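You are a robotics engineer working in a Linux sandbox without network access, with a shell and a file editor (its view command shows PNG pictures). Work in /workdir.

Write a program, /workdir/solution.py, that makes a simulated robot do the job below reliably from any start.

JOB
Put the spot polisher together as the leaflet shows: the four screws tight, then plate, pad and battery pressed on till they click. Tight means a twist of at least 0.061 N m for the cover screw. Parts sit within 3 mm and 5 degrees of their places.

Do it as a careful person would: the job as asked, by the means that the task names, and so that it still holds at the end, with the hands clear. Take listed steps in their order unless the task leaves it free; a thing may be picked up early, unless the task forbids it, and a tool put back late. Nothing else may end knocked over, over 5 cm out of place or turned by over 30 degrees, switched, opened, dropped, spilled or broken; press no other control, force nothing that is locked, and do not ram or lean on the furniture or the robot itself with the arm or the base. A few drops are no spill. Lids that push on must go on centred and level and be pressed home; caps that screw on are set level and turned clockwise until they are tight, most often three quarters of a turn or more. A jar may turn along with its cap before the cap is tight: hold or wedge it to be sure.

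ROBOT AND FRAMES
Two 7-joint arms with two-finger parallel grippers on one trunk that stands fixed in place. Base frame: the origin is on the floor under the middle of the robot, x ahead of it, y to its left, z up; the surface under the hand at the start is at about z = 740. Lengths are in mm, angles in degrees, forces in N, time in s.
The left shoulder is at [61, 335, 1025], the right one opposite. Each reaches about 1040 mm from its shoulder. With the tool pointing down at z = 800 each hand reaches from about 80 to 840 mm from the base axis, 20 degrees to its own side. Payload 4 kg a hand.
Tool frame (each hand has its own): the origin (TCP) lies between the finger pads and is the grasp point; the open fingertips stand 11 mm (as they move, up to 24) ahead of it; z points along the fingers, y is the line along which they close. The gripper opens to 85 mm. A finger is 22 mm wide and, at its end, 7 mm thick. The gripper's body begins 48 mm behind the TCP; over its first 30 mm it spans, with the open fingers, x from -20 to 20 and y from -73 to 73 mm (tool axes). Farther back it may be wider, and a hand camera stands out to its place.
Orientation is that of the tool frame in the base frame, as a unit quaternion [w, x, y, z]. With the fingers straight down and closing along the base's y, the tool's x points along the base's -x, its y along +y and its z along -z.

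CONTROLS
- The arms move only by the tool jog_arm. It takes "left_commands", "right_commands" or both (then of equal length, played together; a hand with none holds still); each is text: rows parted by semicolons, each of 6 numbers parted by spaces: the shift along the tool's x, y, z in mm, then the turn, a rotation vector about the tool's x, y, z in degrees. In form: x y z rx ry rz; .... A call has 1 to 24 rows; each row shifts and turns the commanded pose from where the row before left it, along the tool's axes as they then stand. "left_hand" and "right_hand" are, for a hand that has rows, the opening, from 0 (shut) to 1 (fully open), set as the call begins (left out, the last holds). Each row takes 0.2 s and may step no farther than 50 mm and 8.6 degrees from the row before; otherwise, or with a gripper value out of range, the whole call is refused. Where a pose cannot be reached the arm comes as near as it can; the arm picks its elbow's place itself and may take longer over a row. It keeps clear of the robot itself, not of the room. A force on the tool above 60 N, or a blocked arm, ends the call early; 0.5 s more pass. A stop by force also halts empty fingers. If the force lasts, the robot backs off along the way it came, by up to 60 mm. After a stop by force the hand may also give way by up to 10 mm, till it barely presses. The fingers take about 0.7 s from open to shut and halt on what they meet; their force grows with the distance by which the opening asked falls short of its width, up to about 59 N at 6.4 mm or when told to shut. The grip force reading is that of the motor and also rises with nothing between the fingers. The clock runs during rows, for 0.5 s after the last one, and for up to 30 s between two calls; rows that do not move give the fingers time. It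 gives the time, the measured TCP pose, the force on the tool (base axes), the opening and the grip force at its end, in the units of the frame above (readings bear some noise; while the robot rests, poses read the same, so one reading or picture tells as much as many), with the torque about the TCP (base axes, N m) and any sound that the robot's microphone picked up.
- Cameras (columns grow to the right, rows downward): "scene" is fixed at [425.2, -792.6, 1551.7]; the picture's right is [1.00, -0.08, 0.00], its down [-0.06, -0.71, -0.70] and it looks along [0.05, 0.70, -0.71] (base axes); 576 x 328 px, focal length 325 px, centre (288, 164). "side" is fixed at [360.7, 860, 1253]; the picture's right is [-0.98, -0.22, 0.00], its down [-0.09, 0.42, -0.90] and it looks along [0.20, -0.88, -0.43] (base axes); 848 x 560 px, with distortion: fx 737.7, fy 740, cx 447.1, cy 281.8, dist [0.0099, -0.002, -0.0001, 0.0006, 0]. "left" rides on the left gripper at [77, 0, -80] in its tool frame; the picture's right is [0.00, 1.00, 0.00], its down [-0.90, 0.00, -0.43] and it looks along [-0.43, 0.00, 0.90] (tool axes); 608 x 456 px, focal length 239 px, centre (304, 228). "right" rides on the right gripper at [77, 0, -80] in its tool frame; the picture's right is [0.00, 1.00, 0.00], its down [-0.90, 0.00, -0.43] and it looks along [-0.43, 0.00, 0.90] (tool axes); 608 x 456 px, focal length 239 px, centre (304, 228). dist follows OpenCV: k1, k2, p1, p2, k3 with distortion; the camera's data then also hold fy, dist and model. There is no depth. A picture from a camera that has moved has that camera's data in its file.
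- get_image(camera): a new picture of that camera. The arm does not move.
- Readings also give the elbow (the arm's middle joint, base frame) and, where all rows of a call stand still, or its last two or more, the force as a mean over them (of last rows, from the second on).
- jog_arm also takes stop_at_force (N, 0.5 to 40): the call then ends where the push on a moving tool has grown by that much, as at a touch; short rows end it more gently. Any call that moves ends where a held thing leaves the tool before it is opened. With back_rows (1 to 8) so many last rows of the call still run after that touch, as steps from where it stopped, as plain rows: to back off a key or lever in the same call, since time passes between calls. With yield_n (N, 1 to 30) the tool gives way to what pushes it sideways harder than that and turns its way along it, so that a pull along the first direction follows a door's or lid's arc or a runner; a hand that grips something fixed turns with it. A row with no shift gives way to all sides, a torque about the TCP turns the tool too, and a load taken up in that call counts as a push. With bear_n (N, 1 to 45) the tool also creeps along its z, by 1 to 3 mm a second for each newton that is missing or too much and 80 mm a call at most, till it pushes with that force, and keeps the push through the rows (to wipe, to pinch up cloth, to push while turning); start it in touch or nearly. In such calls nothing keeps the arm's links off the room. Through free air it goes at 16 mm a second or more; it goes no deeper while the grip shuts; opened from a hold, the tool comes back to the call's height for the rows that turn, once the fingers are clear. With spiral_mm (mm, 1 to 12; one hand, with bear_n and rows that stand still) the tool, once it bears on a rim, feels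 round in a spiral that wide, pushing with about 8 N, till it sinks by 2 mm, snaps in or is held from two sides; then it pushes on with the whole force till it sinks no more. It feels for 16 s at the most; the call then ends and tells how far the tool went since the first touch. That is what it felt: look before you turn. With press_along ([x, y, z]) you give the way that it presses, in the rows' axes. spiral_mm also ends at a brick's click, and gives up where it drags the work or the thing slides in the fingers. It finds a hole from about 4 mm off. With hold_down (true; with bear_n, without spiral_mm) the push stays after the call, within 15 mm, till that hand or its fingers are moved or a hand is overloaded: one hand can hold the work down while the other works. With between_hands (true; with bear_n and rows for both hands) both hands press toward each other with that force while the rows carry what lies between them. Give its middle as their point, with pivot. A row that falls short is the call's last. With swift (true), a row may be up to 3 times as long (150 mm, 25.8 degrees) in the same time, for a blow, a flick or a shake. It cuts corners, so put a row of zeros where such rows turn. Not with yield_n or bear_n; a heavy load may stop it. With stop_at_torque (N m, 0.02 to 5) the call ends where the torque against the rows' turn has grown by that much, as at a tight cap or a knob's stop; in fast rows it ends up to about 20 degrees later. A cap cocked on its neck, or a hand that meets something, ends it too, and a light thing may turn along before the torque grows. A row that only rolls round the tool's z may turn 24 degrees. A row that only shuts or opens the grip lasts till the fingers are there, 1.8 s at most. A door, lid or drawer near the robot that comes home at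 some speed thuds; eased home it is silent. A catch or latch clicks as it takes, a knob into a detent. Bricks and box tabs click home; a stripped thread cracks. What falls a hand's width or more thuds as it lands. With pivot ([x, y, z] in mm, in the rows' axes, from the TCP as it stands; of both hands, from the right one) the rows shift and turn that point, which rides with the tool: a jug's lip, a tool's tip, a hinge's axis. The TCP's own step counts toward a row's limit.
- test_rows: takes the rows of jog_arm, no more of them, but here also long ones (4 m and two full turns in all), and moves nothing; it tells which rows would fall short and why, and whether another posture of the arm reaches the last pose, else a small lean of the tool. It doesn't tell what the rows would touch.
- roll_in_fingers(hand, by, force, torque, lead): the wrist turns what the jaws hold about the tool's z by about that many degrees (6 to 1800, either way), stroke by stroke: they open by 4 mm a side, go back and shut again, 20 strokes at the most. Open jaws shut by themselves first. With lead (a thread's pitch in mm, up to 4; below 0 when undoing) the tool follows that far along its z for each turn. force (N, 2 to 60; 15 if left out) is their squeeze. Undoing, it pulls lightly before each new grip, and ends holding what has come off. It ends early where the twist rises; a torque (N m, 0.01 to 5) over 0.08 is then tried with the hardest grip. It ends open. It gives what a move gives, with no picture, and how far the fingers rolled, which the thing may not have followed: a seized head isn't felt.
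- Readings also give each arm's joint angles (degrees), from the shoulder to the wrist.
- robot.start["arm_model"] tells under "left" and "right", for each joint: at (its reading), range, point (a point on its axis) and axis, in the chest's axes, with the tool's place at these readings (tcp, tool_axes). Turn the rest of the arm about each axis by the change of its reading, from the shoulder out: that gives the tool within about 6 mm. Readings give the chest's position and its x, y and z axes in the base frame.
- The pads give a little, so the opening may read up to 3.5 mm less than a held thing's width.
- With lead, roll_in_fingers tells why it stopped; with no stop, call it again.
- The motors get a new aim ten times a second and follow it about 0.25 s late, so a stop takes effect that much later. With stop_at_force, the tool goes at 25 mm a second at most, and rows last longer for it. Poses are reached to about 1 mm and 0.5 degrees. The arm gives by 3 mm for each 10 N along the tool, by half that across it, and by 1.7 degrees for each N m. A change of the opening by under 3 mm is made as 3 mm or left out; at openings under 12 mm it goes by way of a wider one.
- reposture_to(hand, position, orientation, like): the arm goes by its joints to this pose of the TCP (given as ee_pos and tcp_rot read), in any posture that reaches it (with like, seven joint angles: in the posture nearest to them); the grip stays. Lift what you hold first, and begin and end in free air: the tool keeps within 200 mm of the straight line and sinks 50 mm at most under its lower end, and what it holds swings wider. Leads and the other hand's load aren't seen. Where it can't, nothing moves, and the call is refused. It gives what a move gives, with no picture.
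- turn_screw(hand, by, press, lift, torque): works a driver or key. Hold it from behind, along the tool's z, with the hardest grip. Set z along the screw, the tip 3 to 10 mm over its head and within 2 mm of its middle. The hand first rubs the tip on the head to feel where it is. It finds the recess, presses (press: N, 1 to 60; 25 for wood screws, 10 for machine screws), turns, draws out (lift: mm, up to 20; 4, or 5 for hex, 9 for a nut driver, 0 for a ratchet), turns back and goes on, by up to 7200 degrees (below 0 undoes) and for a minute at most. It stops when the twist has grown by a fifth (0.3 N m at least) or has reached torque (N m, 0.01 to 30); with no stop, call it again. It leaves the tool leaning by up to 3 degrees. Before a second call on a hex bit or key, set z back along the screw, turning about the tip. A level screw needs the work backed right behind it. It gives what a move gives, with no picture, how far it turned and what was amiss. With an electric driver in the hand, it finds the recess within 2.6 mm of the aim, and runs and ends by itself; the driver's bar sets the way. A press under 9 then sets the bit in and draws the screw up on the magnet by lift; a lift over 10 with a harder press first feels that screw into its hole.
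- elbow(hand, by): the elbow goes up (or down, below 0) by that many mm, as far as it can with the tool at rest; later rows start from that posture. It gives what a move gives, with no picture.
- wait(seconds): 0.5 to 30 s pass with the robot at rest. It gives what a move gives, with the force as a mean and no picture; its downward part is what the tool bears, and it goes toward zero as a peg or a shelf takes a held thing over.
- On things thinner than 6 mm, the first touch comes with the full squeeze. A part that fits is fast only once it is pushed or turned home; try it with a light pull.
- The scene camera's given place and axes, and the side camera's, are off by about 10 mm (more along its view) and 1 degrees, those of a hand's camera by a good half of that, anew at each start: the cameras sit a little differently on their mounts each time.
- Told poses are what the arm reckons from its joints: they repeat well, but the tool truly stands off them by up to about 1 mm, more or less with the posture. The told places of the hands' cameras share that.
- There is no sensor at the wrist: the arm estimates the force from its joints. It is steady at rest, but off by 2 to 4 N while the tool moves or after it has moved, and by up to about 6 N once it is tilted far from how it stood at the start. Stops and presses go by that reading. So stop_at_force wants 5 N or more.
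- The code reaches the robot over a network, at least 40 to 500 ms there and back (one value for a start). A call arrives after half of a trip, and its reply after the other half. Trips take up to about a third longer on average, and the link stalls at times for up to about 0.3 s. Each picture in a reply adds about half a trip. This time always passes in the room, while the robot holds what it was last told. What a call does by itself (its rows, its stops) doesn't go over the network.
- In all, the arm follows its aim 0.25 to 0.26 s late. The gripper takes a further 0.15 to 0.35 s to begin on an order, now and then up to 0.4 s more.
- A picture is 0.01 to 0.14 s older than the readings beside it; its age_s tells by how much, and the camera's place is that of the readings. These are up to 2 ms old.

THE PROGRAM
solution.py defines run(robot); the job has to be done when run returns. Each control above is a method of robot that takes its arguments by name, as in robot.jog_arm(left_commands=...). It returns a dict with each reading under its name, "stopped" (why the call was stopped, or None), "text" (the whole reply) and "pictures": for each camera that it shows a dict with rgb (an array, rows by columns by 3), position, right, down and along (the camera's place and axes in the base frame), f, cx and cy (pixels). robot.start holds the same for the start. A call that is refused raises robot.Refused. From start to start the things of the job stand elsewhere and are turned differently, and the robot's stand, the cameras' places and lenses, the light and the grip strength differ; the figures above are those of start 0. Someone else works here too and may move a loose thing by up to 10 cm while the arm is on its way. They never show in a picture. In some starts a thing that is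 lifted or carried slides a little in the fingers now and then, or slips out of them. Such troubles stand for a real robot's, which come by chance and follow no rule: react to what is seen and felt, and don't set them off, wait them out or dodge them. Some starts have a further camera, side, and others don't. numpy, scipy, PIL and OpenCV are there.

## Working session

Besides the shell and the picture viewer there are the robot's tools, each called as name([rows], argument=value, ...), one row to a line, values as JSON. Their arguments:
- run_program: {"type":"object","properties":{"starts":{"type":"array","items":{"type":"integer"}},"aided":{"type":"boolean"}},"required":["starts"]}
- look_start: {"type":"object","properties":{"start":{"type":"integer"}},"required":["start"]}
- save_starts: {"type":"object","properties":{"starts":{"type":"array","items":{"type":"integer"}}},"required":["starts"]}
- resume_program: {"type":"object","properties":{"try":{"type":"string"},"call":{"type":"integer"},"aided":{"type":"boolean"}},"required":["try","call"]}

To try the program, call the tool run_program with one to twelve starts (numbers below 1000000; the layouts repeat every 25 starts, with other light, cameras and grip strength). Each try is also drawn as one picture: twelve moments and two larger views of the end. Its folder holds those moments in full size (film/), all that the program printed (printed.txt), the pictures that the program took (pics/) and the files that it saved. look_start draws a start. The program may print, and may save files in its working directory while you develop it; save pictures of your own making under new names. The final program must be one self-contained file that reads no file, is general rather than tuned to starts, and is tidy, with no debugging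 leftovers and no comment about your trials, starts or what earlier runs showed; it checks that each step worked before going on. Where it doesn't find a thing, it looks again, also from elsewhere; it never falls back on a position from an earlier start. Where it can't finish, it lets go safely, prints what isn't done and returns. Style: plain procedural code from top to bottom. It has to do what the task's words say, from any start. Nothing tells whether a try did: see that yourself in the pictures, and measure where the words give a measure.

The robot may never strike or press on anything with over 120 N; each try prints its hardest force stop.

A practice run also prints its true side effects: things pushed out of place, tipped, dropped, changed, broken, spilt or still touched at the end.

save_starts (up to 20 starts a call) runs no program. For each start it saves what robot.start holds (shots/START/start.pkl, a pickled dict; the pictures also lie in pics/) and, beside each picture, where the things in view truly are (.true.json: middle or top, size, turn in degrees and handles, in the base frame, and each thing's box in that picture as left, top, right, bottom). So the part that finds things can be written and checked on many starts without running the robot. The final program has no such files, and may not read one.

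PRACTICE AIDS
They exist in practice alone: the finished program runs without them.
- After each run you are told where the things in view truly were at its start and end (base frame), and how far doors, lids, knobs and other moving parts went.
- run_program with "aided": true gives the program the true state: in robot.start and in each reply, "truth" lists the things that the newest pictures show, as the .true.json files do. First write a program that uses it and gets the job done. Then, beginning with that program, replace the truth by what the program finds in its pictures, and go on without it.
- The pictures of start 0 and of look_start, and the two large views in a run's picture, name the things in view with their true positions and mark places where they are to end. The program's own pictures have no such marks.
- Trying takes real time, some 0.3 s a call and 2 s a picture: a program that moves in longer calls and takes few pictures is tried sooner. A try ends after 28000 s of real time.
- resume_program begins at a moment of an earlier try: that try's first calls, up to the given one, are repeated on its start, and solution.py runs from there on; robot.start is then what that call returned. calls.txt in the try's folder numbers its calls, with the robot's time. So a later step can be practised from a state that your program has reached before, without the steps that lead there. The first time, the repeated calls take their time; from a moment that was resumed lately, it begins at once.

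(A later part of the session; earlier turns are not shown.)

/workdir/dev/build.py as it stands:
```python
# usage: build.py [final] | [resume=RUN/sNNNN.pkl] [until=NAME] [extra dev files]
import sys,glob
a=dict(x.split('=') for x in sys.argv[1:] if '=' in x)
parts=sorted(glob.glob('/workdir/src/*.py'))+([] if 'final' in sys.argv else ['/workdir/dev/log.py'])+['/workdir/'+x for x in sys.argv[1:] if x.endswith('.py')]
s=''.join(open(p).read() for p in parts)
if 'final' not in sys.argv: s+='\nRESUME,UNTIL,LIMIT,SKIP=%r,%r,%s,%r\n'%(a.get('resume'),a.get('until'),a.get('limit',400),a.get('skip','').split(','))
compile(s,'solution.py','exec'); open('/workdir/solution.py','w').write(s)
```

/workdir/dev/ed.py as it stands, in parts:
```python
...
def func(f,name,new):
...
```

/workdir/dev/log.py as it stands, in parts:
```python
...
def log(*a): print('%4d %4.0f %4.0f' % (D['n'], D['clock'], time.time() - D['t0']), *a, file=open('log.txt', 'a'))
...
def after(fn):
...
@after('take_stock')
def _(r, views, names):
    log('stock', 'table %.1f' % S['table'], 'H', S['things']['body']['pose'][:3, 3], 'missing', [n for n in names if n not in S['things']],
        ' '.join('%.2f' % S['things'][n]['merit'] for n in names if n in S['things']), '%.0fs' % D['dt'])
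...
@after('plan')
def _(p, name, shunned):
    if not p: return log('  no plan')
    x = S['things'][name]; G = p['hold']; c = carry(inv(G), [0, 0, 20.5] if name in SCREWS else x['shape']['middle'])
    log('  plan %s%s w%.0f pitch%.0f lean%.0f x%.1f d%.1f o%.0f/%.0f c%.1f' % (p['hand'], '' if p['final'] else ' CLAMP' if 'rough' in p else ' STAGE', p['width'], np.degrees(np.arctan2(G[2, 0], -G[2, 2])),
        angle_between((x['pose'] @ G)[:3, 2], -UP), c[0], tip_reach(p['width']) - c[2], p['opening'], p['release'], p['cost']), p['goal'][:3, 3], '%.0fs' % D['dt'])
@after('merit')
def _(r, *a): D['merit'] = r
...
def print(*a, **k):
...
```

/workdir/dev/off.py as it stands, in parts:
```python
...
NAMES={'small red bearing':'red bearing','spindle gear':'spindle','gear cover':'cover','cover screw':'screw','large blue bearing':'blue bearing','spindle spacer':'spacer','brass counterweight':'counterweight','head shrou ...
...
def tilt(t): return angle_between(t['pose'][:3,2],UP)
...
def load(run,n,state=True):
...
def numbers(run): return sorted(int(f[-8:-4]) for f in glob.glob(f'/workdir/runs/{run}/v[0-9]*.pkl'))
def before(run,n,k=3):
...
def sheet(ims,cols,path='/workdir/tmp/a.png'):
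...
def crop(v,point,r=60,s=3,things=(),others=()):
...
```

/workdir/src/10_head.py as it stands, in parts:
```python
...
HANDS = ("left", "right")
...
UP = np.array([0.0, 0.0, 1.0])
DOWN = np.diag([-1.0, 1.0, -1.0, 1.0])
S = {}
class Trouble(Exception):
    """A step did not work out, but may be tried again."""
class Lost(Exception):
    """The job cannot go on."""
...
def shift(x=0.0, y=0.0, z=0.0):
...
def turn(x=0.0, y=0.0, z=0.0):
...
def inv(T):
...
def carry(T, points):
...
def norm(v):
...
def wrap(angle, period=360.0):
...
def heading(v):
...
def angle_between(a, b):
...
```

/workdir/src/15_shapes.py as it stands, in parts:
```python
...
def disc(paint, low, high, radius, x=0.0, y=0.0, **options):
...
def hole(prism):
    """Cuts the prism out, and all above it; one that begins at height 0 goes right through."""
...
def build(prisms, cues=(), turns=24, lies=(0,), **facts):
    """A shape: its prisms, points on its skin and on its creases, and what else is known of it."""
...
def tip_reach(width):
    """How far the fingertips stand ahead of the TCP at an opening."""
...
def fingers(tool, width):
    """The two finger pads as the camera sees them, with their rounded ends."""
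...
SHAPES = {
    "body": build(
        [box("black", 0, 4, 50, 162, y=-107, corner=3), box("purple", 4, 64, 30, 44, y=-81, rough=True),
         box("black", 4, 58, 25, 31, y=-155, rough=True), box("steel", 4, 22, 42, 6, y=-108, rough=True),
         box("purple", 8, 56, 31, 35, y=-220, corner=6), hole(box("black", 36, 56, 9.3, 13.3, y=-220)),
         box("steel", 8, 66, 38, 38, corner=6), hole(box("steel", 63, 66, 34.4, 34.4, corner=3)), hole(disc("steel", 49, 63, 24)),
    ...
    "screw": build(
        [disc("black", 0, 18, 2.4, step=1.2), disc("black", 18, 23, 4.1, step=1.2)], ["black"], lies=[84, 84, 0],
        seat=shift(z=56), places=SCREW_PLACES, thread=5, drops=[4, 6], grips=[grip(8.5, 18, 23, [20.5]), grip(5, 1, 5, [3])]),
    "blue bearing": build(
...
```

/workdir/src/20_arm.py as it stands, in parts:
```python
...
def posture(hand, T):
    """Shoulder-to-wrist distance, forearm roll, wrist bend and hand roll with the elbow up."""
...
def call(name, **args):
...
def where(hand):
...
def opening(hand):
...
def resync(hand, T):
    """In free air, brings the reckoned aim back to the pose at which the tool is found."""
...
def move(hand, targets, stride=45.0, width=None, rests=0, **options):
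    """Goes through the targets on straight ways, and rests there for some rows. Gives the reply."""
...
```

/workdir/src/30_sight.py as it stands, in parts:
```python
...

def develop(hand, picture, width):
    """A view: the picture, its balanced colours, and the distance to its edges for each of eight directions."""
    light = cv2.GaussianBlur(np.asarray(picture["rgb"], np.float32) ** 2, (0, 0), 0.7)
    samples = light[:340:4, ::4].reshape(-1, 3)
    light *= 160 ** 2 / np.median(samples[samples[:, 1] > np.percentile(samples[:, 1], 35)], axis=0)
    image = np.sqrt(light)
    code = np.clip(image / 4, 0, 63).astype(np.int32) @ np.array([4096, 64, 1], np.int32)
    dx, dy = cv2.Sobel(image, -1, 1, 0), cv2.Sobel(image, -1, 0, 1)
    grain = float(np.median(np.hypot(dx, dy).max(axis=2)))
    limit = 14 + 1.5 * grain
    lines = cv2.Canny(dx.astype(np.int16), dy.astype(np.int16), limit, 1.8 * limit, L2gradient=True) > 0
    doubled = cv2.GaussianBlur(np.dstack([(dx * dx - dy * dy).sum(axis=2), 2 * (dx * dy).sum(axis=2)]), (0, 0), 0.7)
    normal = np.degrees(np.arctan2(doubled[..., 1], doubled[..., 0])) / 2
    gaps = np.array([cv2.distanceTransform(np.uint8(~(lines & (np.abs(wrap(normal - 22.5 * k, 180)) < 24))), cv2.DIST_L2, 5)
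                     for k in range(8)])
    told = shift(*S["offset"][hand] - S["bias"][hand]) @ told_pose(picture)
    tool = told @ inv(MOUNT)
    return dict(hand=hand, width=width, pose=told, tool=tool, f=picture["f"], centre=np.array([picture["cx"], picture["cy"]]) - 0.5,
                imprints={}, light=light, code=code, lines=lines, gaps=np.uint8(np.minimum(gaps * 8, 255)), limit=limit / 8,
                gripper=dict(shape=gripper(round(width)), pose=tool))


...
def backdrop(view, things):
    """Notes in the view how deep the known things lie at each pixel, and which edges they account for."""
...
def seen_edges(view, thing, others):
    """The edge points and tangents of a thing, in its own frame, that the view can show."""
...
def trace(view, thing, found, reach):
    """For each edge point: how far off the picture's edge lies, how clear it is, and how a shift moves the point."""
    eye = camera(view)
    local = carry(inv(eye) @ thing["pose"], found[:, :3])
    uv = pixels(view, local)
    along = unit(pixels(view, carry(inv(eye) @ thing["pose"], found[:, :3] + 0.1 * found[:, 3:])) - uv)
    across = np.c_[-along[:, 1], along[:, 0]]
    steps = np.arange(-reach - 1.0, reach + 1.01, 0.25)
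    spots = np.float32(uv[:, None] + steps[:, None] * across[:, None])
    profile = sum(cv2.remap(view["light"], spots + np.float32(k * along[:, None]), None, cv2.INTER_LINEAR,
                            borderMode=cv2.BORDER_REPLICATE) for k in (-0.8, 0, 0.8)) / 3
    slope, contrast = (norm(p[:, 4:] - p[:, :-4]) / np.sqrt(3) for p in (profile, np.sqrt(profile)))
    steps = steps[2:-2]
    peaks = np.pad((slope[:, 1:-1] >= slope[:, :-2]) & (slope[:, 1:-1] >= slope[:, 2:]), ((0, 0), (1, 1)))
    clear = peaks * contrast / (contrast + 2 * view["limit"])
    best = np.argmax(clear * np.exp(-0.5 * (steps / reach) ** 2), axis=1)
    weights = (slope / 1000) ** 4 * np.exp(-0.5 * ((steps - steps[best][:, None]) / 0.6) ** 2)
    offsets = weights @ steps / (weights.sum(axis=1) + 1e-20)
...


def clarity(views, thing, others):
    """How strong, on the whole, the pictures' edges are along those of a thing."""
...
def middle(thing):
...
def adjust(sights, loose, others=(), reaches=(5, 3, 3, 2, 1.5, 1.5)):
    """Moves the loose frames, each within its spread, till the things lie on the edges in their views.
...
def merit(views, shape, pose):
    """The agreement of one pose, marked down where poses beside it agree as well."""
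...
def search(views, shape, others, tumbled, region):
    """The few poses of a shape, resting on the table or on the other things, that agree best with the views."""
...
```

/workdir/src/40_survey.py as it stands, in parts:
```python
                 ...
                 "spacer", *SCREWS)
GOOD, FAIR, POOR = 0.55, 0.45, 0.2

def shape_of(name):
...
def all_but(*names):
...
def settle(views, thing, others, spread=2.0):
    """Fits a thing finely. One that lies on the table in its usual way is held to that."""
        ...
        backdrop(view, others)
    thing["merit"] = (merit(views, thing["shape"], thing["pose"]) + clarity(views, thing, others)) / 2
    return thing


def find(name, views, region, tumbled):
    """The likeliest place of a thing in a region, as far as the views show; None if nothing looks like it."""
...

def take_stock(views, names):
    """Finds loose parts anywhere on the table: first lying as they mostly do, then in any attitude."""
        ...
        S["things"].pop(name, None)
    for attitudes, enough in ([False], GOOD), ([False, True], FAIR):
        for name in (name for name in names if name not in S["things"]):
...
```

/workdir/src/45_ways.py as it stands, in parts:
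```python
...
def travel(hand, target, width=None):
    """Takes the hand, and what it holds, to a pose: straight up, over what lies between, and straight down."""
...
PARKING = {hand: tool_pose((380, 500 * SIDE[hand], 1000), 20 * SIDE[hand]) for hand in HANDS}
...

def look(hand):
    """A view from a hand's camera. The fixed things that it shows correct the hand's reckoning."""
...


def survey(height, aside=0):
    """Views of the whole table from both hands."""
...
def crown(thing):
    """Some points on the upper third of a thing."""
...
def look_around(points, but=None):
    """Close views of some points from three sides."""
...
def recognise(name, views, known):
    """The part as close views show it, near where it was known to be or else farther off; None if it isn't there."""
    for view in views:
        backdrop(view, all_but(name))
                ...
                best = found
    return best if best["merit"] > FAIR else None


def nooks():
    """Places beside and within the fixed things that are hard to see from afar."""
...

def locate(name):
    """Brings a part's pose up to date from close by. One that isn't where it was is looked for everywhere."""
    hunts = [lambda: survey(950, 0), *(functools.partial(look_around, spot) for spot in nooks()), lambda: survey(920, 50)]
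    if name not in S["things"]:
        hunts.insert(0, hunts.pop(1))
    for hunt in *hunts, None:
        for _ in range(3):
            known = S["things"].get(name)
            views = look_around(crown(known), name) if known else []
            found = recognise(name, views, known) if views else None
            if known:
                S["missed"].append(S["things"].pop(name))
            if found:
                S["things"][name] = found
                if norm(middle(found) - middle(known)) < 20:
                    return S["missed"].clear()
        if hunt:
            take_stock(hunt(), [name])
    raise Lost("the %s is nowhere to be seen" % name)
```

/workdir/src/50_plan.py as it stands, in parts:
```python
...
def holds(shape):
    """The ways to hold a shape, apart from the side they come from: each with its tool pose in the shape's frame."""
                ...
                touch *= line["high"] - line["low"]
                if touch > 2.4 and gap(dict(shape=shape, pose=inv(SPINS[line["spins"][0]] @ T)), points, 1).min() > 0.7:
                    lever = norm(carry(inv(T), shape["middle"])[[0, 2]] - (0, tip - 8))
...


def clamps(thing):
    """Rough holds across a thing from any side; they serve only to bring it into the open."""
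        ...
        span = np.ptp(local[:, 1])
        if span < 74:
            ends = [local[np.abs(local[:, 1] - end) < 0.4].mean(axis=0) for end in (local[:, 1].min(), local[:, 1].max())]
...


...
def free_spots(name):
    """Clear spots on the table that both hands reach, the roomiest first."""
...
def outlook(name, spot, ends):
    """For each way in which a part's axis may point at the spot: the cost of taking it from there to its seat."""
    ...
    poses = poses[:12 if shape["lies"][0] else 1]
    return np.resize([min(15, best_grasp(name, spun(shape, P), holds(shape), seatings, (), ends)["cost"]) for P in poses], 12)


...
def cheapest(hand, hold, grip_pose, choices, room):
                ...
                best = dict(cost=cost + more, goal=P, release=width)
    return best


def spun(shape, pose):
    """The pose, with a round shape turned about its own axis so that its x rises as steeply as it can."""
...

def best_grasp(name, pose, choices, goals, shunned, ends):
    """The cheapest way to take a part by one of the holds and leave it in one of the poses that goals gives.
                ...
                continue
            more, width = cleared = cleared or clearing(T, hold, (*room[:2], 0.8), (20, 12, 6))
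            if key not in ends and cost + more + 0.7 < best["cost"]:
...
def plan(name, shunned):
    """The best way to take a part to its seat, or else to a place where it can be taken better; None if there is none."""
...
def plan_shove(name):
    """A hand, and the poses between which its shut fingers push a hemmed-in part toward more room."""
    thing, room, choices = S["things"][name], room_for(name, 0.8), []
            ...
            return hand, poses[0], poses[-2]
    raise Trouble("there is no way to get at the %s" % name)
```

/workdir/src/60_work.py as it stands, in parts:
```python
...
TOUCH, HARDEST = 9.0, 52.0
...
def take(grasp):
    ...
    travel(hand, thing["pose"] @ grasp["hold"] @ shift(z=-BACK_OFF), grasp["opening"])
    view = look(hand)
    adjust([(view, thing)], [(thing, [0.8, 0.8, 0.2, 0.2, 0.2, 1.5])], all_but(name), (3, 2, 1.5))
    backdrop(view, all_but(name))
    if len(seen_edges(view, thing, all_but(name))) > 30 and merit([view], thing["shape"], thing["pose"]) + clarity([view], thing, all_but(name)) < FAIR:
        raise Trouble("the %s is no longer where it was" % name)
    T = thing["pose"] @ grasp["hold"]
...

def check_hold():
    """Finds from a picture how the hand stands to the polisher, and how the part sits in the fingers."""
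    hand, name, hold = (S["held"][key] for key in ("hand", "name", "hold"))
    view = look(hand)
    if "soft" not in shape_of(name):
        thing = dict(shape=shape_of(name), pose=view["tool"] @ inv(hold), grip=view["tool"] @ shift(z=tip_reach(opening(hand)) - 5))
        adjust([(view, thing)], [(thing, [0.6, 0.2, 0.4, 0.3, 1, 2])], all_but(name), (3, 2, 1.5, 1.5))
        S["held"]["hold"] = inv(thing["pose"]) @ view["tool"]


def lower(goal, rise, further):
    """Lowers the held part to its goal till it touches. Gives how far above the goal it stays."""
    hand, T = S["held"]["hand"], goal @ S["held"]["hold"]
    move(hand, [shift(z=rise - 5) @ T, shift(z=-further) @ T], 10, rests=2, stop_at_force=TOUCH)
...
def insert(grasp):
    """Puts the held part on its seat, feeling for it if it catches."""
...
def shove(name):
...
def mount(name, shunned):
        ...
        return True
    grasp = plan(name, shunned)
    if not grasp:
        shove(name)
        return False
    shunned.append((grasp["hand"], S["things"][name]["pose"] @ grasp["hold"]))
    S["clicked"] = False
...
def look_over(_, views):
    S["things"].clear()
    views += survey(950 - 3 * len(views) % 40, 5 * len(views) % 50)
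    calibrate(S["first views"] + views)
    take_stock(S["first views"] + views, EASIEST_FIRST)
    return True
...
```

```bash
cd /workdir && cp -r src tmp/src_019 && python3 - <<'EOF'
import sys; sys.path.insert(0,'dev'); from ed import *
sub('src/30_sight.py','''    limit = 14 + 1.5 * grain
    lines = cv2.Canny(dx.astype(np.int16), dy.astype(np.int16), limit, 1.8 * limit, L2gradient=True) > 0
''','''    gain = 30 / faintest(grain, cv2.blur(image.mean(axis=2), (3, 3)))[..., None]
    lines = cv2.Canny(np.int16(dx * gain), np.int16(dy * gain), 30, 54, L2gradient=True) > 0
''')
sub('src/30_sight.py','''limit=limit / 8,''','''grain=grain,''')
sub('src/30_sight.py','''def develop(''','''def faintest(grain, brightness):
    """The weakest step in a picture that counts as an edge."""
    return 1.5 * grain + np.minimum(brightness / 8, 14)


def develop(''')
sub('src/30_sight.py','''clear = peaks * contrast / (contrast + 2 * view["limit"])''','''clear = peaks * contrast / (contrast + faintest(view["grain"], np.sqrt(profile[:, 2:-2]).mean(axis=2)) / 4)''')
EOF
cat > tmp/t.py <<'EOF'
exec(open('dev/off.py').read())
ims=[]
for n in 255,271,303,352:
  V=before('019_start5',n,3); S['things'].pop('screw 4',None); others=all_but()
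  for sock in 0,1:
    sh=build([disc("black", 0, 18, 2.4, step=1.2), disc("black", 18, 23, 4.1, step=1.2)]+[hole(disc("black",20,23,2.2,step=1.2))]*sock, ["black"], lies=[84,84,0])
    SHAPES['screw']=sh; o=[]
    for P in shift(712,-288,743),shift(712,-288,766)@turn(x=180):
        t=settle(V,dict(shape=sh,pose=P),others); o.append('%.0f %.2f (%.2f)'%(tilt(t),t['merit'],clarity(V,t,others)))
    for tum in 0,1,1:
        t=find('screw 4',V,(np.array([712,-288.]),np.full(2,25.)),tum); o.append('| %s %.0f %.2f'%(middle(t).round(0),tilt(t),t['merit']))
    print(n,sock,*o)
  if n in(255,352): ims+=[crop(dict(v,rgb=np.uint8(np.where(v['lines'][...,None],255,v['rgb']))),(712,-288,760),35,4.4) for v in V]
sheet(ims,3)
EOF
python3 tmp/t.py
```

```text
255 0 4 0.44 (0.53) 176 0.45 (0.47) | [ 712. -288.  755.] 3 0.45 | [ 711. -289.  755.] 175 0.44 | [ 710. -289.  755.] 173 0.46
255 1 4 0.49 (0.54) 176 0.42 (0.47) | [ 712. -288.  755.] 4 0.47 | [ 708. -290.  755.] 20 0.46 | [ 708. -291.  755.] 23 0.46
271 0 3 0.44 (0.51) 177 0.46 (0.45) | [ 712. -288.  755.] 3 0.45 | [ 711. -287.  755.] 173 0.46 | [ 711. -288.  755.] 175 0.49
271 1 4 0.47 (0.52) 177 0.44 (0.45) | [ 712. -288.  755.] 3 0.50 | [ 709. -290.  756.] 19 0.44 | [ 710. -288.  756.] 174 0.48
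303 0 3 0.46 (0.54) 176 0.50 (0.49) | [ 712. -288.  755.] 3 0.47 | [ 711. -288.  755.] 4 0.50 | [ 709. -289.  755.] 168 0.47
303 1 3 0.54 (0.55) 176 0.52 (0.49) | [ 712. -288.  755.] 3 0.56 | [ 711. -287.  756.] 175 0.46 | [ 711. -288.  755.] 3 0.54
352 0 1 0.48 (0.56) 177 0.45 (0.46) | [ 712. -288.  755.] 1 0.49 | [ 713. -288.  755.] 172 0.47 | [ 713. -288.  755.] 4 0.47
352 1 1 0.52 (0.56) 177 0.40 (0.46) | [ 712. -288.  755.] 1 0.52 | [ 712. -288.  755.] 1 0.52 | [ 713. -288.  755.] 175 0.46
```

```bash
cd /workdir && python3 dev/lg.py 019_start0 | awk '/mount screw 4/,/mount blue/' | cut -c1-170; echo; python3 dev/lg.py 019_start4 | grep -v "press aim" | awk '/mount spindle/,/mount screw 3/' | cut -c1-170
```

```text
272 682 == mount screw 4
280 698  seen screw 4 3v 0.74 [663.4 -353.5 745.] t 84.0 yaw -119.0 | err [-0.6 -0.5 2.] T 84 yaw 148.0 2s
280 698  plan right CLAMP w23 pitch78 lean0 x-2.5 d3.5 o43/35 c20.7 [459.9 165.7 743.3] 26s
284 729 !! the screw 4 is no longer where it was; trying again
293 744  seen screw 4 3v 0.54 [663.4 -353.3 744.9] t 84.0 yaw 145.9 | err [-0.6 -0.3 1.9] T 84 yaw 148.0 3s
293 744  plan right CLAMP w23 pitch78 lean0 x-2.6 d3.3 o43/35 c22.8 [459.9 165.7 743.3] 24s
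296 776 !! the screw 4 is no longer where it was; trying again
305 791  seen screw 4 3v 0.50 [663.4 -353.3 744.9] t 84.0 yaw 60.2 | err [-0.6 -0.3 1.9] T 84 yaw 148.0 3s
305 791  plan right CLAMP w23 pitch78 lean0 x-2.5 d3.3 o43/35 c24.8 [459.9 165.7 743.3] 22s
311 830  took merit 0.00 w 8.1 g 58.4 short [0. 0. 0.] offset [0.5 -0.4 0.7]
312 833  STOP stopped in row 14 (right hand): the held thing left the tool; the commanded pose is now the measured one
312 833 !! the screw 4 slipped out; trying again
319 846  seen screw 4 3v 0.58 [595.6 -282.2 755.7] t 82.5 yaw 58.5 | err [0.6 -0.2 1.7] T 83 yaw 21.0 2s
329 864  seen screw 4 3v 0.59 [595.6 -281.9 755.8] t 82.2 yaw 59.4 | err [0.6 0.1 1.8] T 83 yaw 21.0 1s
329 864  plan left w8 pitch-40 lean42 x-8.5 d2.0 o28/20 c8.4 [606.9 66.9 800.4] 4s
336 887  took merit 0.33 w 7.3 g 59.0 short [0. 0. 0.] offset [-0.5 -0.1 0.3]
339 894  hold slid [0. -0. 0.1] [0. 0.1 -0.1] w 7.3 g 59.0 offset [-0.6 0.3 -0.4] [606.8 66.9 829.3] t 0.1 yaw 60.1 | err [0.8 0.9 -0.7] T 2 yaw -147.0
340 896  lower from 18 high -0.2 [-0.2 0.4] F [0.1, -1.1, -0.8] 
349 913  seen screw 4 3v 0.59 [607.2 66.8 807.] t 0.3 yaw 60.0 | err [0.2 -0.2 -0.] T 0 yaw -142.0 1s
349 913 == mount blue bearing

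57 145 == mount spindle
66 162  seen spindle 3v 0.61 [739.5 -196.8 776.4] t 36.7 yaw 137.0 | err [0.5 -4.8 0.4] T 36 yaw -7.0 1s
66 162  plan right w10 pitch20 lean18 x-1.9 d8.8 o30/22 c2.1 [580.7 38.9 785.6] 1s
72 175  took merit 0.64 w 9.9 g 40.2 short [0. 0. 0.] offset [0.6 -1.1 0.6]
74 178  hold slid [0.3 -0.1 0.1] [-0. -0.4 0.1] w 9.9 g 39.9 offset [0.1 -0.4 -0.3] [580.6 39.7 841.5] t 0.4 yaw -120.1 | err [0.6 -0.3 0.5] T 1 yaw -41.0
75 180  lower from 18 high 0.0 [0.6 0.1] F [-0.8, 0.5, 2.6] 
84 194  seen spindle 3v 0.67 [581. 38.6 824.8] t 0.4 yaw -120.3 | err [1. -1.4 -0.2] T 0 yaw -41.0 1s
84 194 == mount cover
92 208  seen cover 3v 0.68 [378.8 183.2 751.1] t 0.0 yaw -86.2 | err [0.8 -0.8 0.1] T 0 yaw 4.0 2s
92 208  plan right w31 pitch0 lean0 x0.0 d0.1 o51/43 c1.7 [580.7 38.9 803.6] 1s
98 220  took merit 0.80 w 31.2 g 39.9 short [-0. 0. 0.] offset [-0.8 0.1 -0.7]
100 225  hold slid [-0.1 0. 0.1] [-0. 0. -2.3] w 31.2 g 39.2 offset [-0. -0.5 -0.1] [581.6 38.4 884.4] t 0.2 yaw -177.3 | err [-0.4 -0.6 0.4] T 0 yaw -85.0
101 229  lower from 70 high 3.6 [0.4 0.4] F [-1.1, -0.7, 2.0] STOPF
102 246  spiral: ['the right tool went since the first touch: [-2.6, -2.4, -1.0]']
105 250  hold slid [-0.2 -0. -0.] [0. -0. -0.2] w 30.4 g 39.6 offset [-0. -0.6 -0.4] [580.8 39.2 884.8] t 0.0 yaw -179.8 | err [-0.2 -0.8 -0.2] T 0 yaw -80.0
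106 254  lower from 70 high 2.5 [0.2 0.3] F [-1.7, -0.8, 7.0] 
107 271  spiral: ['the right tool went since the first touch: [-3.3, 1.9, 0.0]']
108 274 !! the cover does not go onto its seat; trying again
110 278  lower from 12 high -0.5 [-0.2 -0.3] F [0.8, -0.4, -2.4] 
121 299  seen cover 3v 0.73 [440.1 200.9 751.3] t 0.0 yaw -138.2 | err [0.1 -0.1 0.3] T 0 yaw -48.0 2s
121 299  plan left w31 pitch0 lean0 x0.0 d0.1 o51/43 c1.8 [580.7 38.9 803.6] 0s
127 311  took merit 0.88 w 31.6 g 39.5 short [0. 0. 0.] offset [-0.5 0.6 -0.6]
129 316  hold slid [0.7 0. 0.2] [-0. 0.2 -0.2] w 31.6 g 39.7 offset [0.3 -0.2 -0.2] [581.6 37. 883.2] t 0.2 yaw 90.2 | err [0.6 -1. 0.2] T 0 yaw -180.0
130 320  lower from 70 high 3.1 [0.4 0.4] F [0.2, -0.6, 1.3] STOPF
131 330  spiral [-0.7, -0.5, -3.4] it sank and bears again, 
140 346  seen cover 3v 0.66 [580.5 38.6 814.1] t 0.5 yaw 90.1 | err [0.5 -1.4 0.1] T 0 yaw -180.0 1s
140 346 == mount screw 1
149 364  seen screw 1 3v 0.67 [811.9 -150.6 744.9] t 84.0 yaw 179.9 | err [0.9 -1.6 1.9] T 83 yaw -65.0 2s
149 364  plan left w8 pitch-30 lean54 x-8.5 d3.0 o28/20 c6.2 [553.7 11.9 800.6] 1s
156 385  took merit 0.61 w 8.0 g 40.4 short [-0. 0. -0.] offset [0.3 -0. 0.1]
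158 390  hold slid [-0.5 -0.1 -0.1] [0.1 -0.3 0.3] w 8.0 g 40.0 offset [0.4 -0.3 0.2] [553.9 11.9 830.3] t 0.3 yaw -120.3 | err [0.9 -0.1 0.3] T 1 yaw -135.0
159 392  lower from 18 high -0.1 [0.2 0.3] F [-1.0, 0.2, 3.2] 
167 406  seen screw 1 3v 0.58 [553.6 11.9 807.2] t 1.7 yaw -120.0 | err [0.6 -1.1 0.2] T 0 yaw -136.0 1s
167 406 == mount screw 2
176 424  seen screw 2 3v 0.72 [778.9 -349.8 745.4] t 84.0 yaw -85.7 | err [0.9 -0.8 2.4] T 83 yaw 28.0 1s
176 424  plan right STAGE w8 pitch-90 lean6 x0.0 d2.0 o28/20 c12.2 [449.8 194.3 743.4] 29s
182 465  took merit 0.51 w 8.0 g 39.8 short [0. 0. 0.] offset [0.3 -0.7 0.9]
183 470  STOP stopped in row 23 (right hand): the held thing left the tool; the commanded pose is now the measured one
183 470 !! the screw 2 slipped out; trying again
192 490  seen screw 2 3v 0.71 [493.2 179.1 744.5] t 84.0 yaw 156.3 | err [0.2 0.1 1.5] T 84 yaw 66.0 1s
200 503  seen screw 2 3v 0.77 [493.8 178.7 744.5] t 84.0 yaw -119.7 | err [0.8 -0.3 1.5] T 84 yaw 66.0 1s
200 503  plan right w8 pitch-30 lean54 x-8.5 d3.0 o28/20 c6.3 [607.7 11.8 800.6] 1s
206 522  took merit 0.60 w 8.0 g 40.3 short [0. 0. 0.] offset [-0.6 0.2 -0.5]
208 526  hold slid [-0.6 -0.1 -0.1] [0. -0.1 0.5] w 8.0 g 39.6 offset [0.2 0.5 0.7] [608.7 12.4 831.3] t 0.4 yaw -60.3 | err [0.7 -0.6 0.3] T 1 yaw 44.0
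209 528  lower from 18 high 0.6 [0.4 0.1] F [-0.2, 0.1, -1.8] 
218 545  seen screw 2 3v 0.63 [607.6 12. 807.1] t 1.6 yaw -60.0 | err [0.6 -1. 0.1] T 0 yaw 42.0 1s
218 545 == mount screw 3
```

```bash
cd /workdir && python3 - <<'EOF'
import sys; sys.path.insert(0,'dev'); from ed import *
sub('src/15_shapes.py','''disc("black", 18, 23, 4.1, step=1.2)], ["black"], lies=[84, 84, 0],
        seat''','''disc("black", 18, 23, 4.1, step=1.2), hole(disc("black", 20, 23, 2.2, step=1.2))],
        ["black"], lies=[84, 84, 0], seat''')
EOF
cat > tmp/t.py <<'EOF'
exec(open('dev/off.py').read())
import re
ims=[]
for run in '019_start0','019_start4','018_start11','018_start3':
    N=numbers(run); o=[]
    for l in open(f'runs/{run}/log.txt'):
        m=re.search(r'== \w+ (.*)',l)
        if m: name=m[1]
        if 'took' in l or 'no longer' in l:
            n=max(k for k in N if k<=int(l.split()[0])); v=load(run,n); t=S['things'][name]; oth=all_but(name); backdrop(v,oth)
            away=[dict(t,pose=shift(*(t['shape']['size'].max()*1.2*turn(z=a)[:3,0]))@t['pose']) for a in (0,90,180,270)]
            for x in away: adjust([(v,x)],[(x,[0.8, 0.8, 0.2, 0.2, 0.2, 1.5])],oth,(3,2,1.5))
            o.append('%s %d m%.2f c%.2f/%.2f'%(name[:3],len(seen_edges(v,t,oth)),merit([v],t['shape'],t['pose']),clarity([v],t,oth),np.median([clarity([v],x,oth) for x in away])))
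            if 'no longer' in l: ims.append(crop(v,middle(t),60,3,[t],oth))
    print(run,'; '.join(o))
sheet(ims[:4],2)
EOF
python3 tmp/t.py
```

```text
019_start0 red 126 m0.86 c0.59/0.14; spi 185 m0.68 c0.52/0.09; cov 505 m0.73 c0.38/0.10; scr 92 m0.75 c0.65/0.10; scr 90 m0.55 c0.58/0.08; scr 92 m0.59 c0.68/0.13; scr 91 m0.57 c0.53/0.07; scr 104 m0.65 c0.71/0.09; scr 33 m-0.09 c0.50/0.08; scr 39 m0.03 c0.55/0.08; scr 39 m-0.03 c0.53/0.08; scr 105 m0.25 c0.67/0.15; blu 142 m0.64 c0.55/0.12; spa 75 m0.74 c0.37/0.16; cou 123 m0.88 c0.59/0.12; shr 278 m0.86 c0.57/0.10; pla 264 m0.88 c0.63/0.10; pad 223 m0.93 c0.69/0.10; bat 264 m0.82 c0.50/0.15
019_start4 red 126 m0.80 c0.52/0.13; spi 178 m0.55 c0.50/0.15; cov 505 m0.70 c0.33/0.08; cov 507 m0.82 c0.59/0.09; scr 103 m0.55 c0.71/0.12; scr 92 m0.51 c0.71/0.13; scr 103 m0.53 c0.61/0.11; scr 90 m0.11 c0.46/0.11; scr 106 m0.43 c0.63/0.16; scr 105 m0.58 c0.66/0.07; blu 140 m0.83 c0.59/0.13; spa 76 m0.82 c0.61/0.16; cou 123 m0.87 c0.61/0.09; shr 278 m0.82 c0.48/0.09; pla 266 m0.69 c0.69/0.14; pad 239 m0.68 c0.36/0.17; bat 243 m0.55 c0.17/0.07
018_start11 red 128 m0.76 c0.49/0.12; red 127 m0.80 c0.55/0.13; spi 182 m0.73 c0.54/0.14; cov 508 m0.86 c0.55/0.09; scr 86 m0.63 c0.65/0.12; scr 86 m0.63 c0.60/0.11; scr 104 m0.79 c0.70/0.17; scr 102 m0.64 c0.68/0.14; blu 142 m0.84 c0.46/0.11; spa 77 m0.71 c0.38/0.14; cou 123 m0.79 c0.54/0.08; shr 277 m0.86 c0.56/0.11; pla 258 m0.87 c0.48/0.12; pad 224 m0.91 c0.66/0.12; bat 239 m0.83 c0.57/0.13; bat 239 m0.59 c0.54/0.17; bat 240 m0.51 c0.51/0.23; bat 241 m0.65 c0.54/0.12; bat 264 m0.46 c0.43/0.13; bat 114 m0.31 c0.44/0.15
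018_start3 red 126 m0.80 c0.56/0.13; red 126 m0.69 c0.57/0.12; spi 184 m0.34 c0.51/0.15; spi 145 m0.54 c0.58/0.24; cov 468 m0.83 c0.47/0.07; scr 87 m0.76 c0.65/0.14; scr 103 m0.79 c0.71/0.18; scr 102 m0.75 c0.74/0.12; scr 92 m0.43 c0.75/0.09; scr 89 m0.48 c0.56/0.07; scr 107 m0.59 c0.66/0.14; scr 88 m0.56 c0.68/0.08; blu 141 m0.86 c0.66/0.11; spa 76 m0.88 c0.58/0.12; cou 120 m0.85 c0.62/0.08; shr 276 m0.87 c0.46/0.09; pla 265 m0.88 c0.61/0.10; pad 237 m0.88 c0.68/0.10; pad 235 m0.82 c0.57/0.09; pad 239 m0.77 c0.48/0.09
```

```bash
cd /workdir && cat > tmp/t.py <<'EOF'
exec(open('dev/off.py').read())
import re
ims=[]
for run in sorted(os.path.basename(r) for r in glob.glob('runs/01[789]_*')):
    N=numbers(run); name=None
    if not N: continue
    for l in open(f'runs/{run}/log.txt'):
        m=re.search(r'== \w+ (.*)',l)
        if m: name=m[1]
        if 'hold slid' in l and name in('cover','counterweight','battery'):
            n=int(l.split()[0]); v=load(run,n); oth=all_but(name); sh=shape_of(name); P=v['tool']@inv(S['held']['hold']); backdrop(v,[])
            T=[t for t in v['truth'] if NAMES.get(t['name'])==name]
            tr=wrap(T[0]['yaw']-heading(P[:3,0]),90) if T else np.nan
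            A=np.arange(-15,15.1,1.5); res=[]
            for a in A:
                t=dict(shape=sh,pose=P@turn(z=a)); res.append(clarity([v],t,oth))
            out=[]
            for a in (-10,-5,0,5,10):
                t=dict(shape=sh,pose=P@turn(z=a),grip=v['tool']@shift(z=tip_reach(opening(v['hand']))-5))
                adjust([(v,t)],[(t,[0.6,0.2,0.4,0.3,1,4])],oth,(5,3,2,2,1.5,1.5)); out.append((round(clarity([v],t,oth),2),round(wrap(heading(t['pose'][:3,0])-heading(P[:3,0])),1)))
            print(run[4:],n,name[:3],'true %.1f'%tr,'old',re.search(r'\] \[(.*?)\]',l)[1].split()[-1],'scan %.1f %.2f'%(A[np.argmax(res)],max(res)),' '.join('%.2f:%.1f'%o for o in out))
EOF
python3 tmp/t.py
```

```text
start0 103 cov true -0.9 old 0.5 scan 0.0 0.53 0.38:-8.8 0.60:-0.6 0.60:-0.5 0.60:-0.4 0.39:7.5
start15 100 cov true -2.0 old 2.1 scan -1.5 0.49 0.33:-10.0 0.51:-2.3 0.51:-2.2 0.34:6.2 0.35:9.3
start20 100 cov true 0.2 old -0.3 scan 0.0 0.51 0.38:-9.8 0.38:-7.5 0.52:0.3 0.51:0.8 0.36:8.9
start20 105 cov true 3.9 old -1.6 scan 4.5 0.48 0.33:-10.7 0.35:-3.8 0.54:4.0 0.53:4.6 0.34:10.8
start6 101 cov true -2.8 old 2.6 scan -3.0 0.46 0.31:-11.8 0.48:-3.4 0.48:-3.6 0.32:6.6 0.32:7.5
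start0 123 cov true -0.2 old 0.2 scan 0.0 0.58 0.39:-10.3 0.59:-0.3 0.59:-0.1 0.59:-0.1 0.37:8.3
start11 116 cov true -0.1 old 0.5 scan 0.0 0.58 0.39:-8.9 0.61:-0.6 0.61:-0.5 0.61:-0.4 0.40:8.0
start11 675 cou true -0.1 old -0.8 scan 1.5 0.62 0.59:-10.5 0.64:-0.7 0.64:1.0 0.63:1.7 0.57:8.3
start11 817 bat true -0.1 old -0.1 scan 0.0 0.54 0.31:-3.8 0.54:0.0 0.54:0.1 0.54:0.1 0.22:6.3
start11 834 bat true 0.0 old 0.2 scan 0.0 0.52 0.21:-7.8 0.52:-0.2 0.52:-0.2 0.53:-0.1 0.22:5.9
start11 853 bat true -0.1 old 0.2 scan 0.0 0.48 0.44:-1.8 0.55:-0.2 0.55:-0.2 0.55:-0.1 0.25:5.3
start11 871 bat true 0.1 old 0.1 scan 1.5 0.41 0.22:-7.9 0.48:-0.8 0.53:-0.2 0.48:0.4 0.27:6.3
start11 889 bat true -0.9 old -0.5 scan 0.0 0.36 0.46:-1.5 0.58:0.4 0.58:0.6 0.57:0.6 0.56:0.9
start11 907 bat true 0.1 old 0.1 scan -3.0 0.39 0.31:-7.7 0.59:-0.4 0.63:-0.0 0.64:-0.0 0.36:9.2
start20 104 cov true 1.1 old -1.4 scan 1.5 0.43 0.35:-7.6 0.35:-6.5 0.49:1.4 0.49:1.9 0.33:10.0
start20 634 cou true -0.8 old 0.6 scan 0.0 0.55 0.52:-10.0 0.57:-2.0 0.56:-0.9 0.55:0.8 0.51:9.8
start20 775 bat true 0.2 old -0.3 scan 0.0 0.38 0.32:-6.1 0.67:0.2 0.68:0.3 0.65:0.8 0.52:2.2
start20 793 bat true 0.3 old 0.3 scan 0.0 0.41 0.41:-1.4 0.46:-0.5 0.48:-0.2 0.48:-0.0 0.18:8.6
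start3 149 cov true 2.8 old -2.8 scan 1.5 0.46 0.36:-8.8 0.37:-4.0 0.57:3.1 0.58:3.3 0.35:9.8
start3 762 cou true -1.0 old -0.4 scan 0.0 0.71 0.71:-9.8 0.72:-3.6 0.73:-1.1 0.73:-0.6 0.66:10.9
start0 104 cov true -0.2 old 0.3 scan -1.5 0.43 0.34:-9.6 0.58:-0.4 0.58:-0.3 0.55:-0.1 0.36:11.5
start0 419 cou true -0.0 old -0.1 scan 0.0 0.58 0.53:-10.3 0.62:-1.2 0.61:0.1 0.61:1.1 0.59:3.5
start0 556 bat true 0.0 old 0.3 scan 0.0 0.51 0.60:-0.4 0.60:-0.4 0.60:-0.3 0.60:-0.2 0.60:-0.1
start4 100 cov true 4.6 old -2.3 scan 6.0 0.45 0.32:-11.0 0.32:-4.8 0.57:4.5 0.57:4.6 0.55:4.8
start4 105 cov true 10.0 old -0.2 scan 10.5 0.46 0.33:-12.0 0.30:-4.4 0.34:2.8 0.56:9.7 0.56:9.8
start4 129 cov true -0.1 old -0.2 scan 1.5 0.54 0.39:-8.6 0.66:0.2 0.66:0.2 0.67:0.3 0.43:9.0
start4 362 cou true -0.9 old -0. scan -1.5 0.67 0.66:-10.7 0.68:-2.7 0.69:-0.2 0.65:6.8 0.64:8.8
start4 496 bat true -0.1 old -0.1 scan 3.0 0.27 0.23:-9.7 0.52:-0.4 0.51:0.1 0.50:0.7 0.21:8.8
start5 122 cov true -3.0 old 2.6 scan -3.0 0.57 0.37:-9.5 0.58:-2.9 0.58:-2.8 0.40:5.5 0.39:9.2
```

```bash
cd /workdir && python3 - <<'EOF'
import sys; sys.path.insert(0,'dev'); from ed import *
func('src/60_work.py','check_hold','''def check_hold():
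    """Finds from a picture how the hand stands to the polisher, and how the part sits in the fingers."""
    hand, name, hold = (S["held"][key] for key in ("hand", "name", "hold"))
    view, shape, others, fits = look(hand), shape_of(name), all_but(name), []
    if "soft" in shape:
        return
    for twist in range(-12, 13, 4) if shape["turns"] == 4 else [0]:
        thing = dict(shape=shape, pose=view["tool"] @ inv(hold) @ turn(z=twist),
                     grip=view["tool"] @ shift(z=tip_reach(opening(hand)) - 5))
        adjust([(view, thing)], [(thing, [0.6, 0.2, 0.4, 0.3, 1, 2])], others, (3, 2, 1.5, 1.5))
        fits.append((clarity([view], thing, others) - abs(twist) / 200, thing["pose"]))
    S["held"]["hold"] = inv(max(fits, key=lambda fit: fit[0])[1]) @ view["tool"]
''')
sub('src/60_work.py','''    view = look(hand)
    adjust([(view, thing)], [(thing, [0.8, 0.8, 0.2, 0.2, 0.2, 1.5])], all_but(name), (3, 2, 1.5))
    backdrop(view, all_but(name))
    if len(seen_edges(view, thing, all_but(name))) > 30 and merit([view], thing["shape"], thing["pose"]) + clarity([view], thing, all_but(name)) < FAIR:
        raise''','''    view, others = look(hand), all_but(name)
    adjust([(view, thing)], [(thing, [0.8, 0.8, 0.2, 0.2, 0.2, 1.5])], others, (3, 2, 1.5))
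    backdrop(view, others)
    evidence = max(merit([view], thing["shape"], thing["pose"]), clarity([view], thing, others))
    if evidence < POOR and len(seen_edges(view, thing, others)) > 30:
        raise''')
sub('src/30_sight.py','GOOD, FAIR, POOR = 0.55, 0.45, 0.2','GOOD, FAIR, POOR = 0.55, 0.45, 0.33') if 'GOOD, FAIR' in open('src/30_sight.py').read() else sub('src/40_survey.py','GOOD, FAIR, POOR = 0.55, 0.45, 0.2','GOOD, FAIR, POOR = 0.55, 0.45, 0.33')
f='src/40_survey.py'
sub(f,'''    thing["merit"] = (merit(views, thing["shape"], thing["pose"]) + clarity(views, thing, others)) / 2
''','''    oddness = min(abs(tilt(thing) - usual) for usual in thing["shape"]["lies"]) / 1500
    thing["merit"] = (merit(views, thing["shape"], thing["pose"]) + clarity(views, thing, others)) / 2 - oddness
''')
sub(f,'def take_stock(views, names):','def take_stock(views, names, least=FAIR):')
sub(f,'([False, True], FAIR)','([False, True], least)')
f='src/45_ways.py'
sub(f,'''isn't there."""
    for view in views:''','''isn't there."""
    for view in views:''')
sub(f,'''    """The part as close views show it, near where it was known to be or else farther off; None if it isn't there."""''','''    """The part as close views show it best: near where it was known to be, or else farther off."""''')
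sub(f,'    return best if best["merit"] > FAIR else None\n','    return best\n')
func(f,'locate','''def locate(name):
    """Brings a part's pose up to date from close by. One that isn't where it was is looked for everywhere."""
    hunts = [lambda: survey(950, 0), *(functools.partial(look_around, spot) for spot in nooks()), lambda: survey(920, 50)]
    if name not in S["things"]:
        hunts.insert(0, hunts.pop(1))
    for least, hunt in (FAIR, None), *itertools.product((FAIR, POOR), hunts):
        if hunt:
            take_stock(hunt(), [name], least)
        for _ in range(3):
            known = S["things"].get(name)
            if not known:
                break
            views = look_around(crown(known), name)
            found = recognise(name, views, known) if views else None
            S["missed"].append(S["things"].pop(name))
            if found and found["merit"] > least:
                S["things"][name] = found
                if norm(middle(found) - middle(known)) < 20:
                    return S["missed"].clear()
    raise Lost("the %s is nowhere to be seen" % name)
''')
sub(f,'''def look(hand):''','''def unwind(hand):
    """Parks an arm whose shoulder stands turned round, and gives it its usual posture."""
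    if S["reading"][hand + "_joint angles"][1] < 0:
        x, y, z, w = Rotation.from_matrix(PARKING[hand][:3, :3]).as_quat()
        call("reposture_to", hand=hand, position=PARKING[hand][:3, 3].tolist(), orientation=[w, x, y, z], like=[0, 25, 0, 85, 0, 70, 0])
        S["aim"][hand] = where(hand)


def look(hand):''')
f='src/60_work.py'
sub(f,'''    S["things"].clear()
''','''    S["things"].clear()
    for hand in HANDS:
        unwind(hand)
''')
func(f,'shove','''def shove(hand, start, end):
    travel(hand, shift(z=25) @ start, 0)
    if not move(hand, [start], 10, stop_at_force=TOUCH)["stopped"]:
        move(hand, [end], 10, stop_at_force=TOUCH)
    move(hand, [shift(z=30) @ S["aim"][hand]], 10, rests=2)
    resync(hand, where(hand))
''')
sub(f,'''    grasp = plan(name, shunned)
    if not grasp:
        shove(name)
        return False
''','''    grasp = plan(name, shunned, False)
    push = plan_shove(name) if not grasp and len(shunned) % 4 < 3 else None
    if push:
        shunned.append((None, push[1]))
        shove(*push)
        return False
    grasp = grasp or plan(name, shunned, True)
    if not grasp:
        shunned.append((None, DOWN))
        raise Trouble("there is no way to get at the %s" % name)
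''')
f='src/50_plan.py'
sub(f,'touch > 2.4','touch > 2.2')
sub(f,'def clamps(thing):','def clamps(thing, widest):')
sub(f,'if span < 74:','if span < min(widest, 74):')
sub(f,'def best_grasp(name, pose, choices, goals, shunned, ends):','def best_grasp(name, pose, choices, goals, ends, shunned=(), margin=0.8):')
sub(f,'(*room[:2], 0.8)','(*room[:2], margin)')
sub(f,'seatings, (), ends)','seatings, ends)')
func(f,'plan','''def plan(name, shunned, bold):
    """The best way to take a part to its seat, or else to a place where it can be taken better; None if there is none.

    A bold plan lets the fingers graze what is beside the part, and may take a long part by its ends."""
    thing, ends, margin = S["things"][name], {}, -1.0 if bold else 0.8
    shape = thing["shape"]
    thing["pose"] = spun(shape, thing["pose"])
    grasp = dict(best_grasp(name, thing["pose"], holds(shape), seatings, ends, shunned, margin), final=True)
    if grasp["cost"] > 10:
        spots = [(spot, outlook(name, spot, ends) + 0.3 * k) for k, spot in enumerate(free_spots(name))]
        choices = holds(shape) + clamps(thing, np.inf if bold else 1.6 * np.median(shape["size"]))
        staged = best_grasp(name, thing["pose"], choices, functools.partial(stagings, spots=spots), {}, shunned, margin)
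        if staged["cost"] - 2 < grasp["cost"]:
            grasp = dict(staged, final=False)
    return grasp if np.isfinite(grasp["cost"]) else None
''')
sub(f,'''    raise Trouble("there is no way to get at the %s" % name)''','''    return None''')
sub(f,'''toward more room."""''','''toward more room; or None."""''')
sub('dev/log.py','def _(p, name, shunned):','def _(p, name, shunned, bold):')
sub('dev/log.py',"def _(r, views, names):","def _(r, views, names, least=0):")
sub('dev/log.py',"@after('merit')","@after('shove')\ndef _(r, hand, a, b): log('  shoved', hand, a[:3, 3], b[:3, 3], S['aim'][hand][:3, 3])\n@after('merit')")
EOF
cat > tmp/t.py <<'EOF'
exec(open('dev/off.py').read())
def show(p,name):
    if not p: return 'none'
    x=S['things'][name]; G=p['hold']; c=carry(inv(G),[0,0,20.5])
    return '%s final%d rough%d w%.0f pitch%.0f lean%.0f x%.1f d%.1f o%.0f/%.0f c%.1f'%(p['hand'],p['final'],'rough' in p,p['width'],np.degrees(np.arctan2(G[2,0],-G[2,2])),angle_between((x['pose']@G)[:3,2],-UP),c[0],tip_reach(p['width'])-c[2],p['opening'],p['release'],p['cost'])
for run,n,name in ('019_start5',255,'screw 4'),('019_start5',352,'screw 4'),('019_start0',280,'screw 4'),('019_start4',176,'screw 2'):
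    V=before(run,n,3); k=S['things'][name]
    if run.endswith('5'): S['things'].pop(name); take_stock(V,[name],POOR); k=S['things'][name]
    S['things'][name]=x=recognise(name,V,k); t=time.time()
    print(run,middle(x),tilt(x),x['merit']); print('  ',show(plan(name,[],False),name),'%.0f'%(time.time()-t)); p=plan_shove(name); print('  ',p and (p[0],p[1][:3,3],p[2][:3,3]),'%.0f'%(time.time()-t))
    print('  ',show(plan(name,[],True),name),'%.0f'%(time.time()-t))
EOF
python3 tmp/t.py
```

```text
019_start5 [ 711.9  -287.53  755.24] 4.203425645351405 0.5534037206703615
   none 35
   None 41
   right final1 rough0 w8 pitch0 lean4 x8.5 d1.0 o28/20 c7.4 48
019_start5 [ 712.33 -288.09  755.33] 2.352825298848501 0.543372592514005
   none 36
   None 41
   right final1 rough0 w8 pitch0 lean2 x0.0 d1.0 o28/20 c7.1 47
019_start0 [ 664.11 -353.16  744.16] 84.00000228671531 0.7170395497974553
   none 24
   ('right', array([ 658.09, -314.04,  767.57]), array([ 658.09, -359.04,  767.57])) 28
   right final0 rough1 w24 pitch-68 lean0 x4.7 d3.5 o30/36 c18.0 53
019_start4 [ 778.15 -349.84  744.55] 84.00001628926637 0.7121753504107166
   right final0 rough0 w8 pitch-90 lean6 x0.0 d2.0 o28/20 c12.2 28
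   ('right', array([ 764.73, -323.05,  767.96]), array([ 776.38, -366.51,  767.96])) 30
   right final0 rough0 w8 pitch-90 lean6 x0.0 d2.0 o28/20 c12.1 59
```

```bash
cd /workdir && python3 dev/tsurvey.py 2>&1 | grep -v leaf | cut -c1-200
```

```text
     pad 0.78 shr 0.76 bat 0.70 pla 0.77 cou 0.77 cov 0.72 blu 0.74 red 0.72 spi 0.67 spa 0.78 scr 0.69 scr 0.69 scr 0.68 scr 0.63
     pad 0.80 shr 0.79 bat 0.65 pla 0.81 cou 0.77 cov 0.78 blu 0.80 red 0.77 spi 0.70 spa 0.82 scr 0.74 scr 0.74 scr 0.73 scr 0.71
     pad 0.81 shr 0.75 bat 0.73 pla 0.72 cou 0.71 cov 0.79 blu 0.75 red 0.68 spi 0.61 spa 0.81 scr 0.70 scr 0.69 scr 0.64 scr 0.68
     pad 0.78 shr 0.76 bat 0.68 pla 0.73 cou 0.79 cov 0.75 blu 0.73 red 0.76 spi 0.63 spa 0.80 scr 0.71 scr 0.69 scr 0.70 screw 4 MISSING
     pad 0.77 shr 0.74 bat 0.72 pla 0.76 cou 0.74 cov 0.64 blu 0.73 red 0.57 spi 0.75 spa 0.78 scr 0.73 scr 0.71 scr 0.71 scr 0.68
     pad 0.76 shr 0.77 bat 0.69 pla 0.74 cou 0.74 cov 0.69 blu 0.73 red 0.70 spi 0.60 spa 0.79 scr 0.72 scr 0.64 scr 0.64 scr 0.63
     pad 0.79 shr 0.78 bat 0.67 pla 0.78 cou 0.70 cov 0.72 blu 0.75 red 0.69 spi 0.68 spa 0.77 scr 0.56 scr 0.66 scr 0.63 scr 0.48 ERR [ 1. -2.  5.] 30
     pad 0.79 shr 0.76 bat 0.59 pla 0.73 cou 0.76 cov 0.75 blu 0.71 red 0.73 spi 0.64 spa 0.81 scr 0.65 scr 0.59 scr 0.59 scr 0.56
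     pad 0.82 shr 0.79 bat 0.77 pla 0.82 cou 0.76 cov 0.74 blu 0.80 red 0.75 spi 0.74 spa 0.83 scr 0.73 scr 0.73 scr 0.72 scr 0.72
     pad 0.77 shr 0.75 bat 0.57 pla 0.76 cou 0.68 cov 0.62 blu 0.70 red 0.70 spi 0.67 spa 0.78 scr 0.69 scr 0.69 scr 0.65 scr 0.64
     pad 0.77 shr 0.72 bat 0.74 pla 0.75 cou 0.71 cov 0.71 blu 0.65 red 0.66 spi 0.74 spa 0.71 scr 0.71 scr 0.75 scr 0.70 scr 0.70
     pad 0.79 shr 0.76 bat 0.69 pla 0.77 cou 0.75 cov 0.70 blu 0.75 red 0.74 spi 0.70 spa 0.77 scr 0.67 scr 0.66 scr 0.64 screw 4 MISSING
```

```bash
cd /workdir && python3 dev/build.py skip=tighten limit=700
```

```text
(no output)
```

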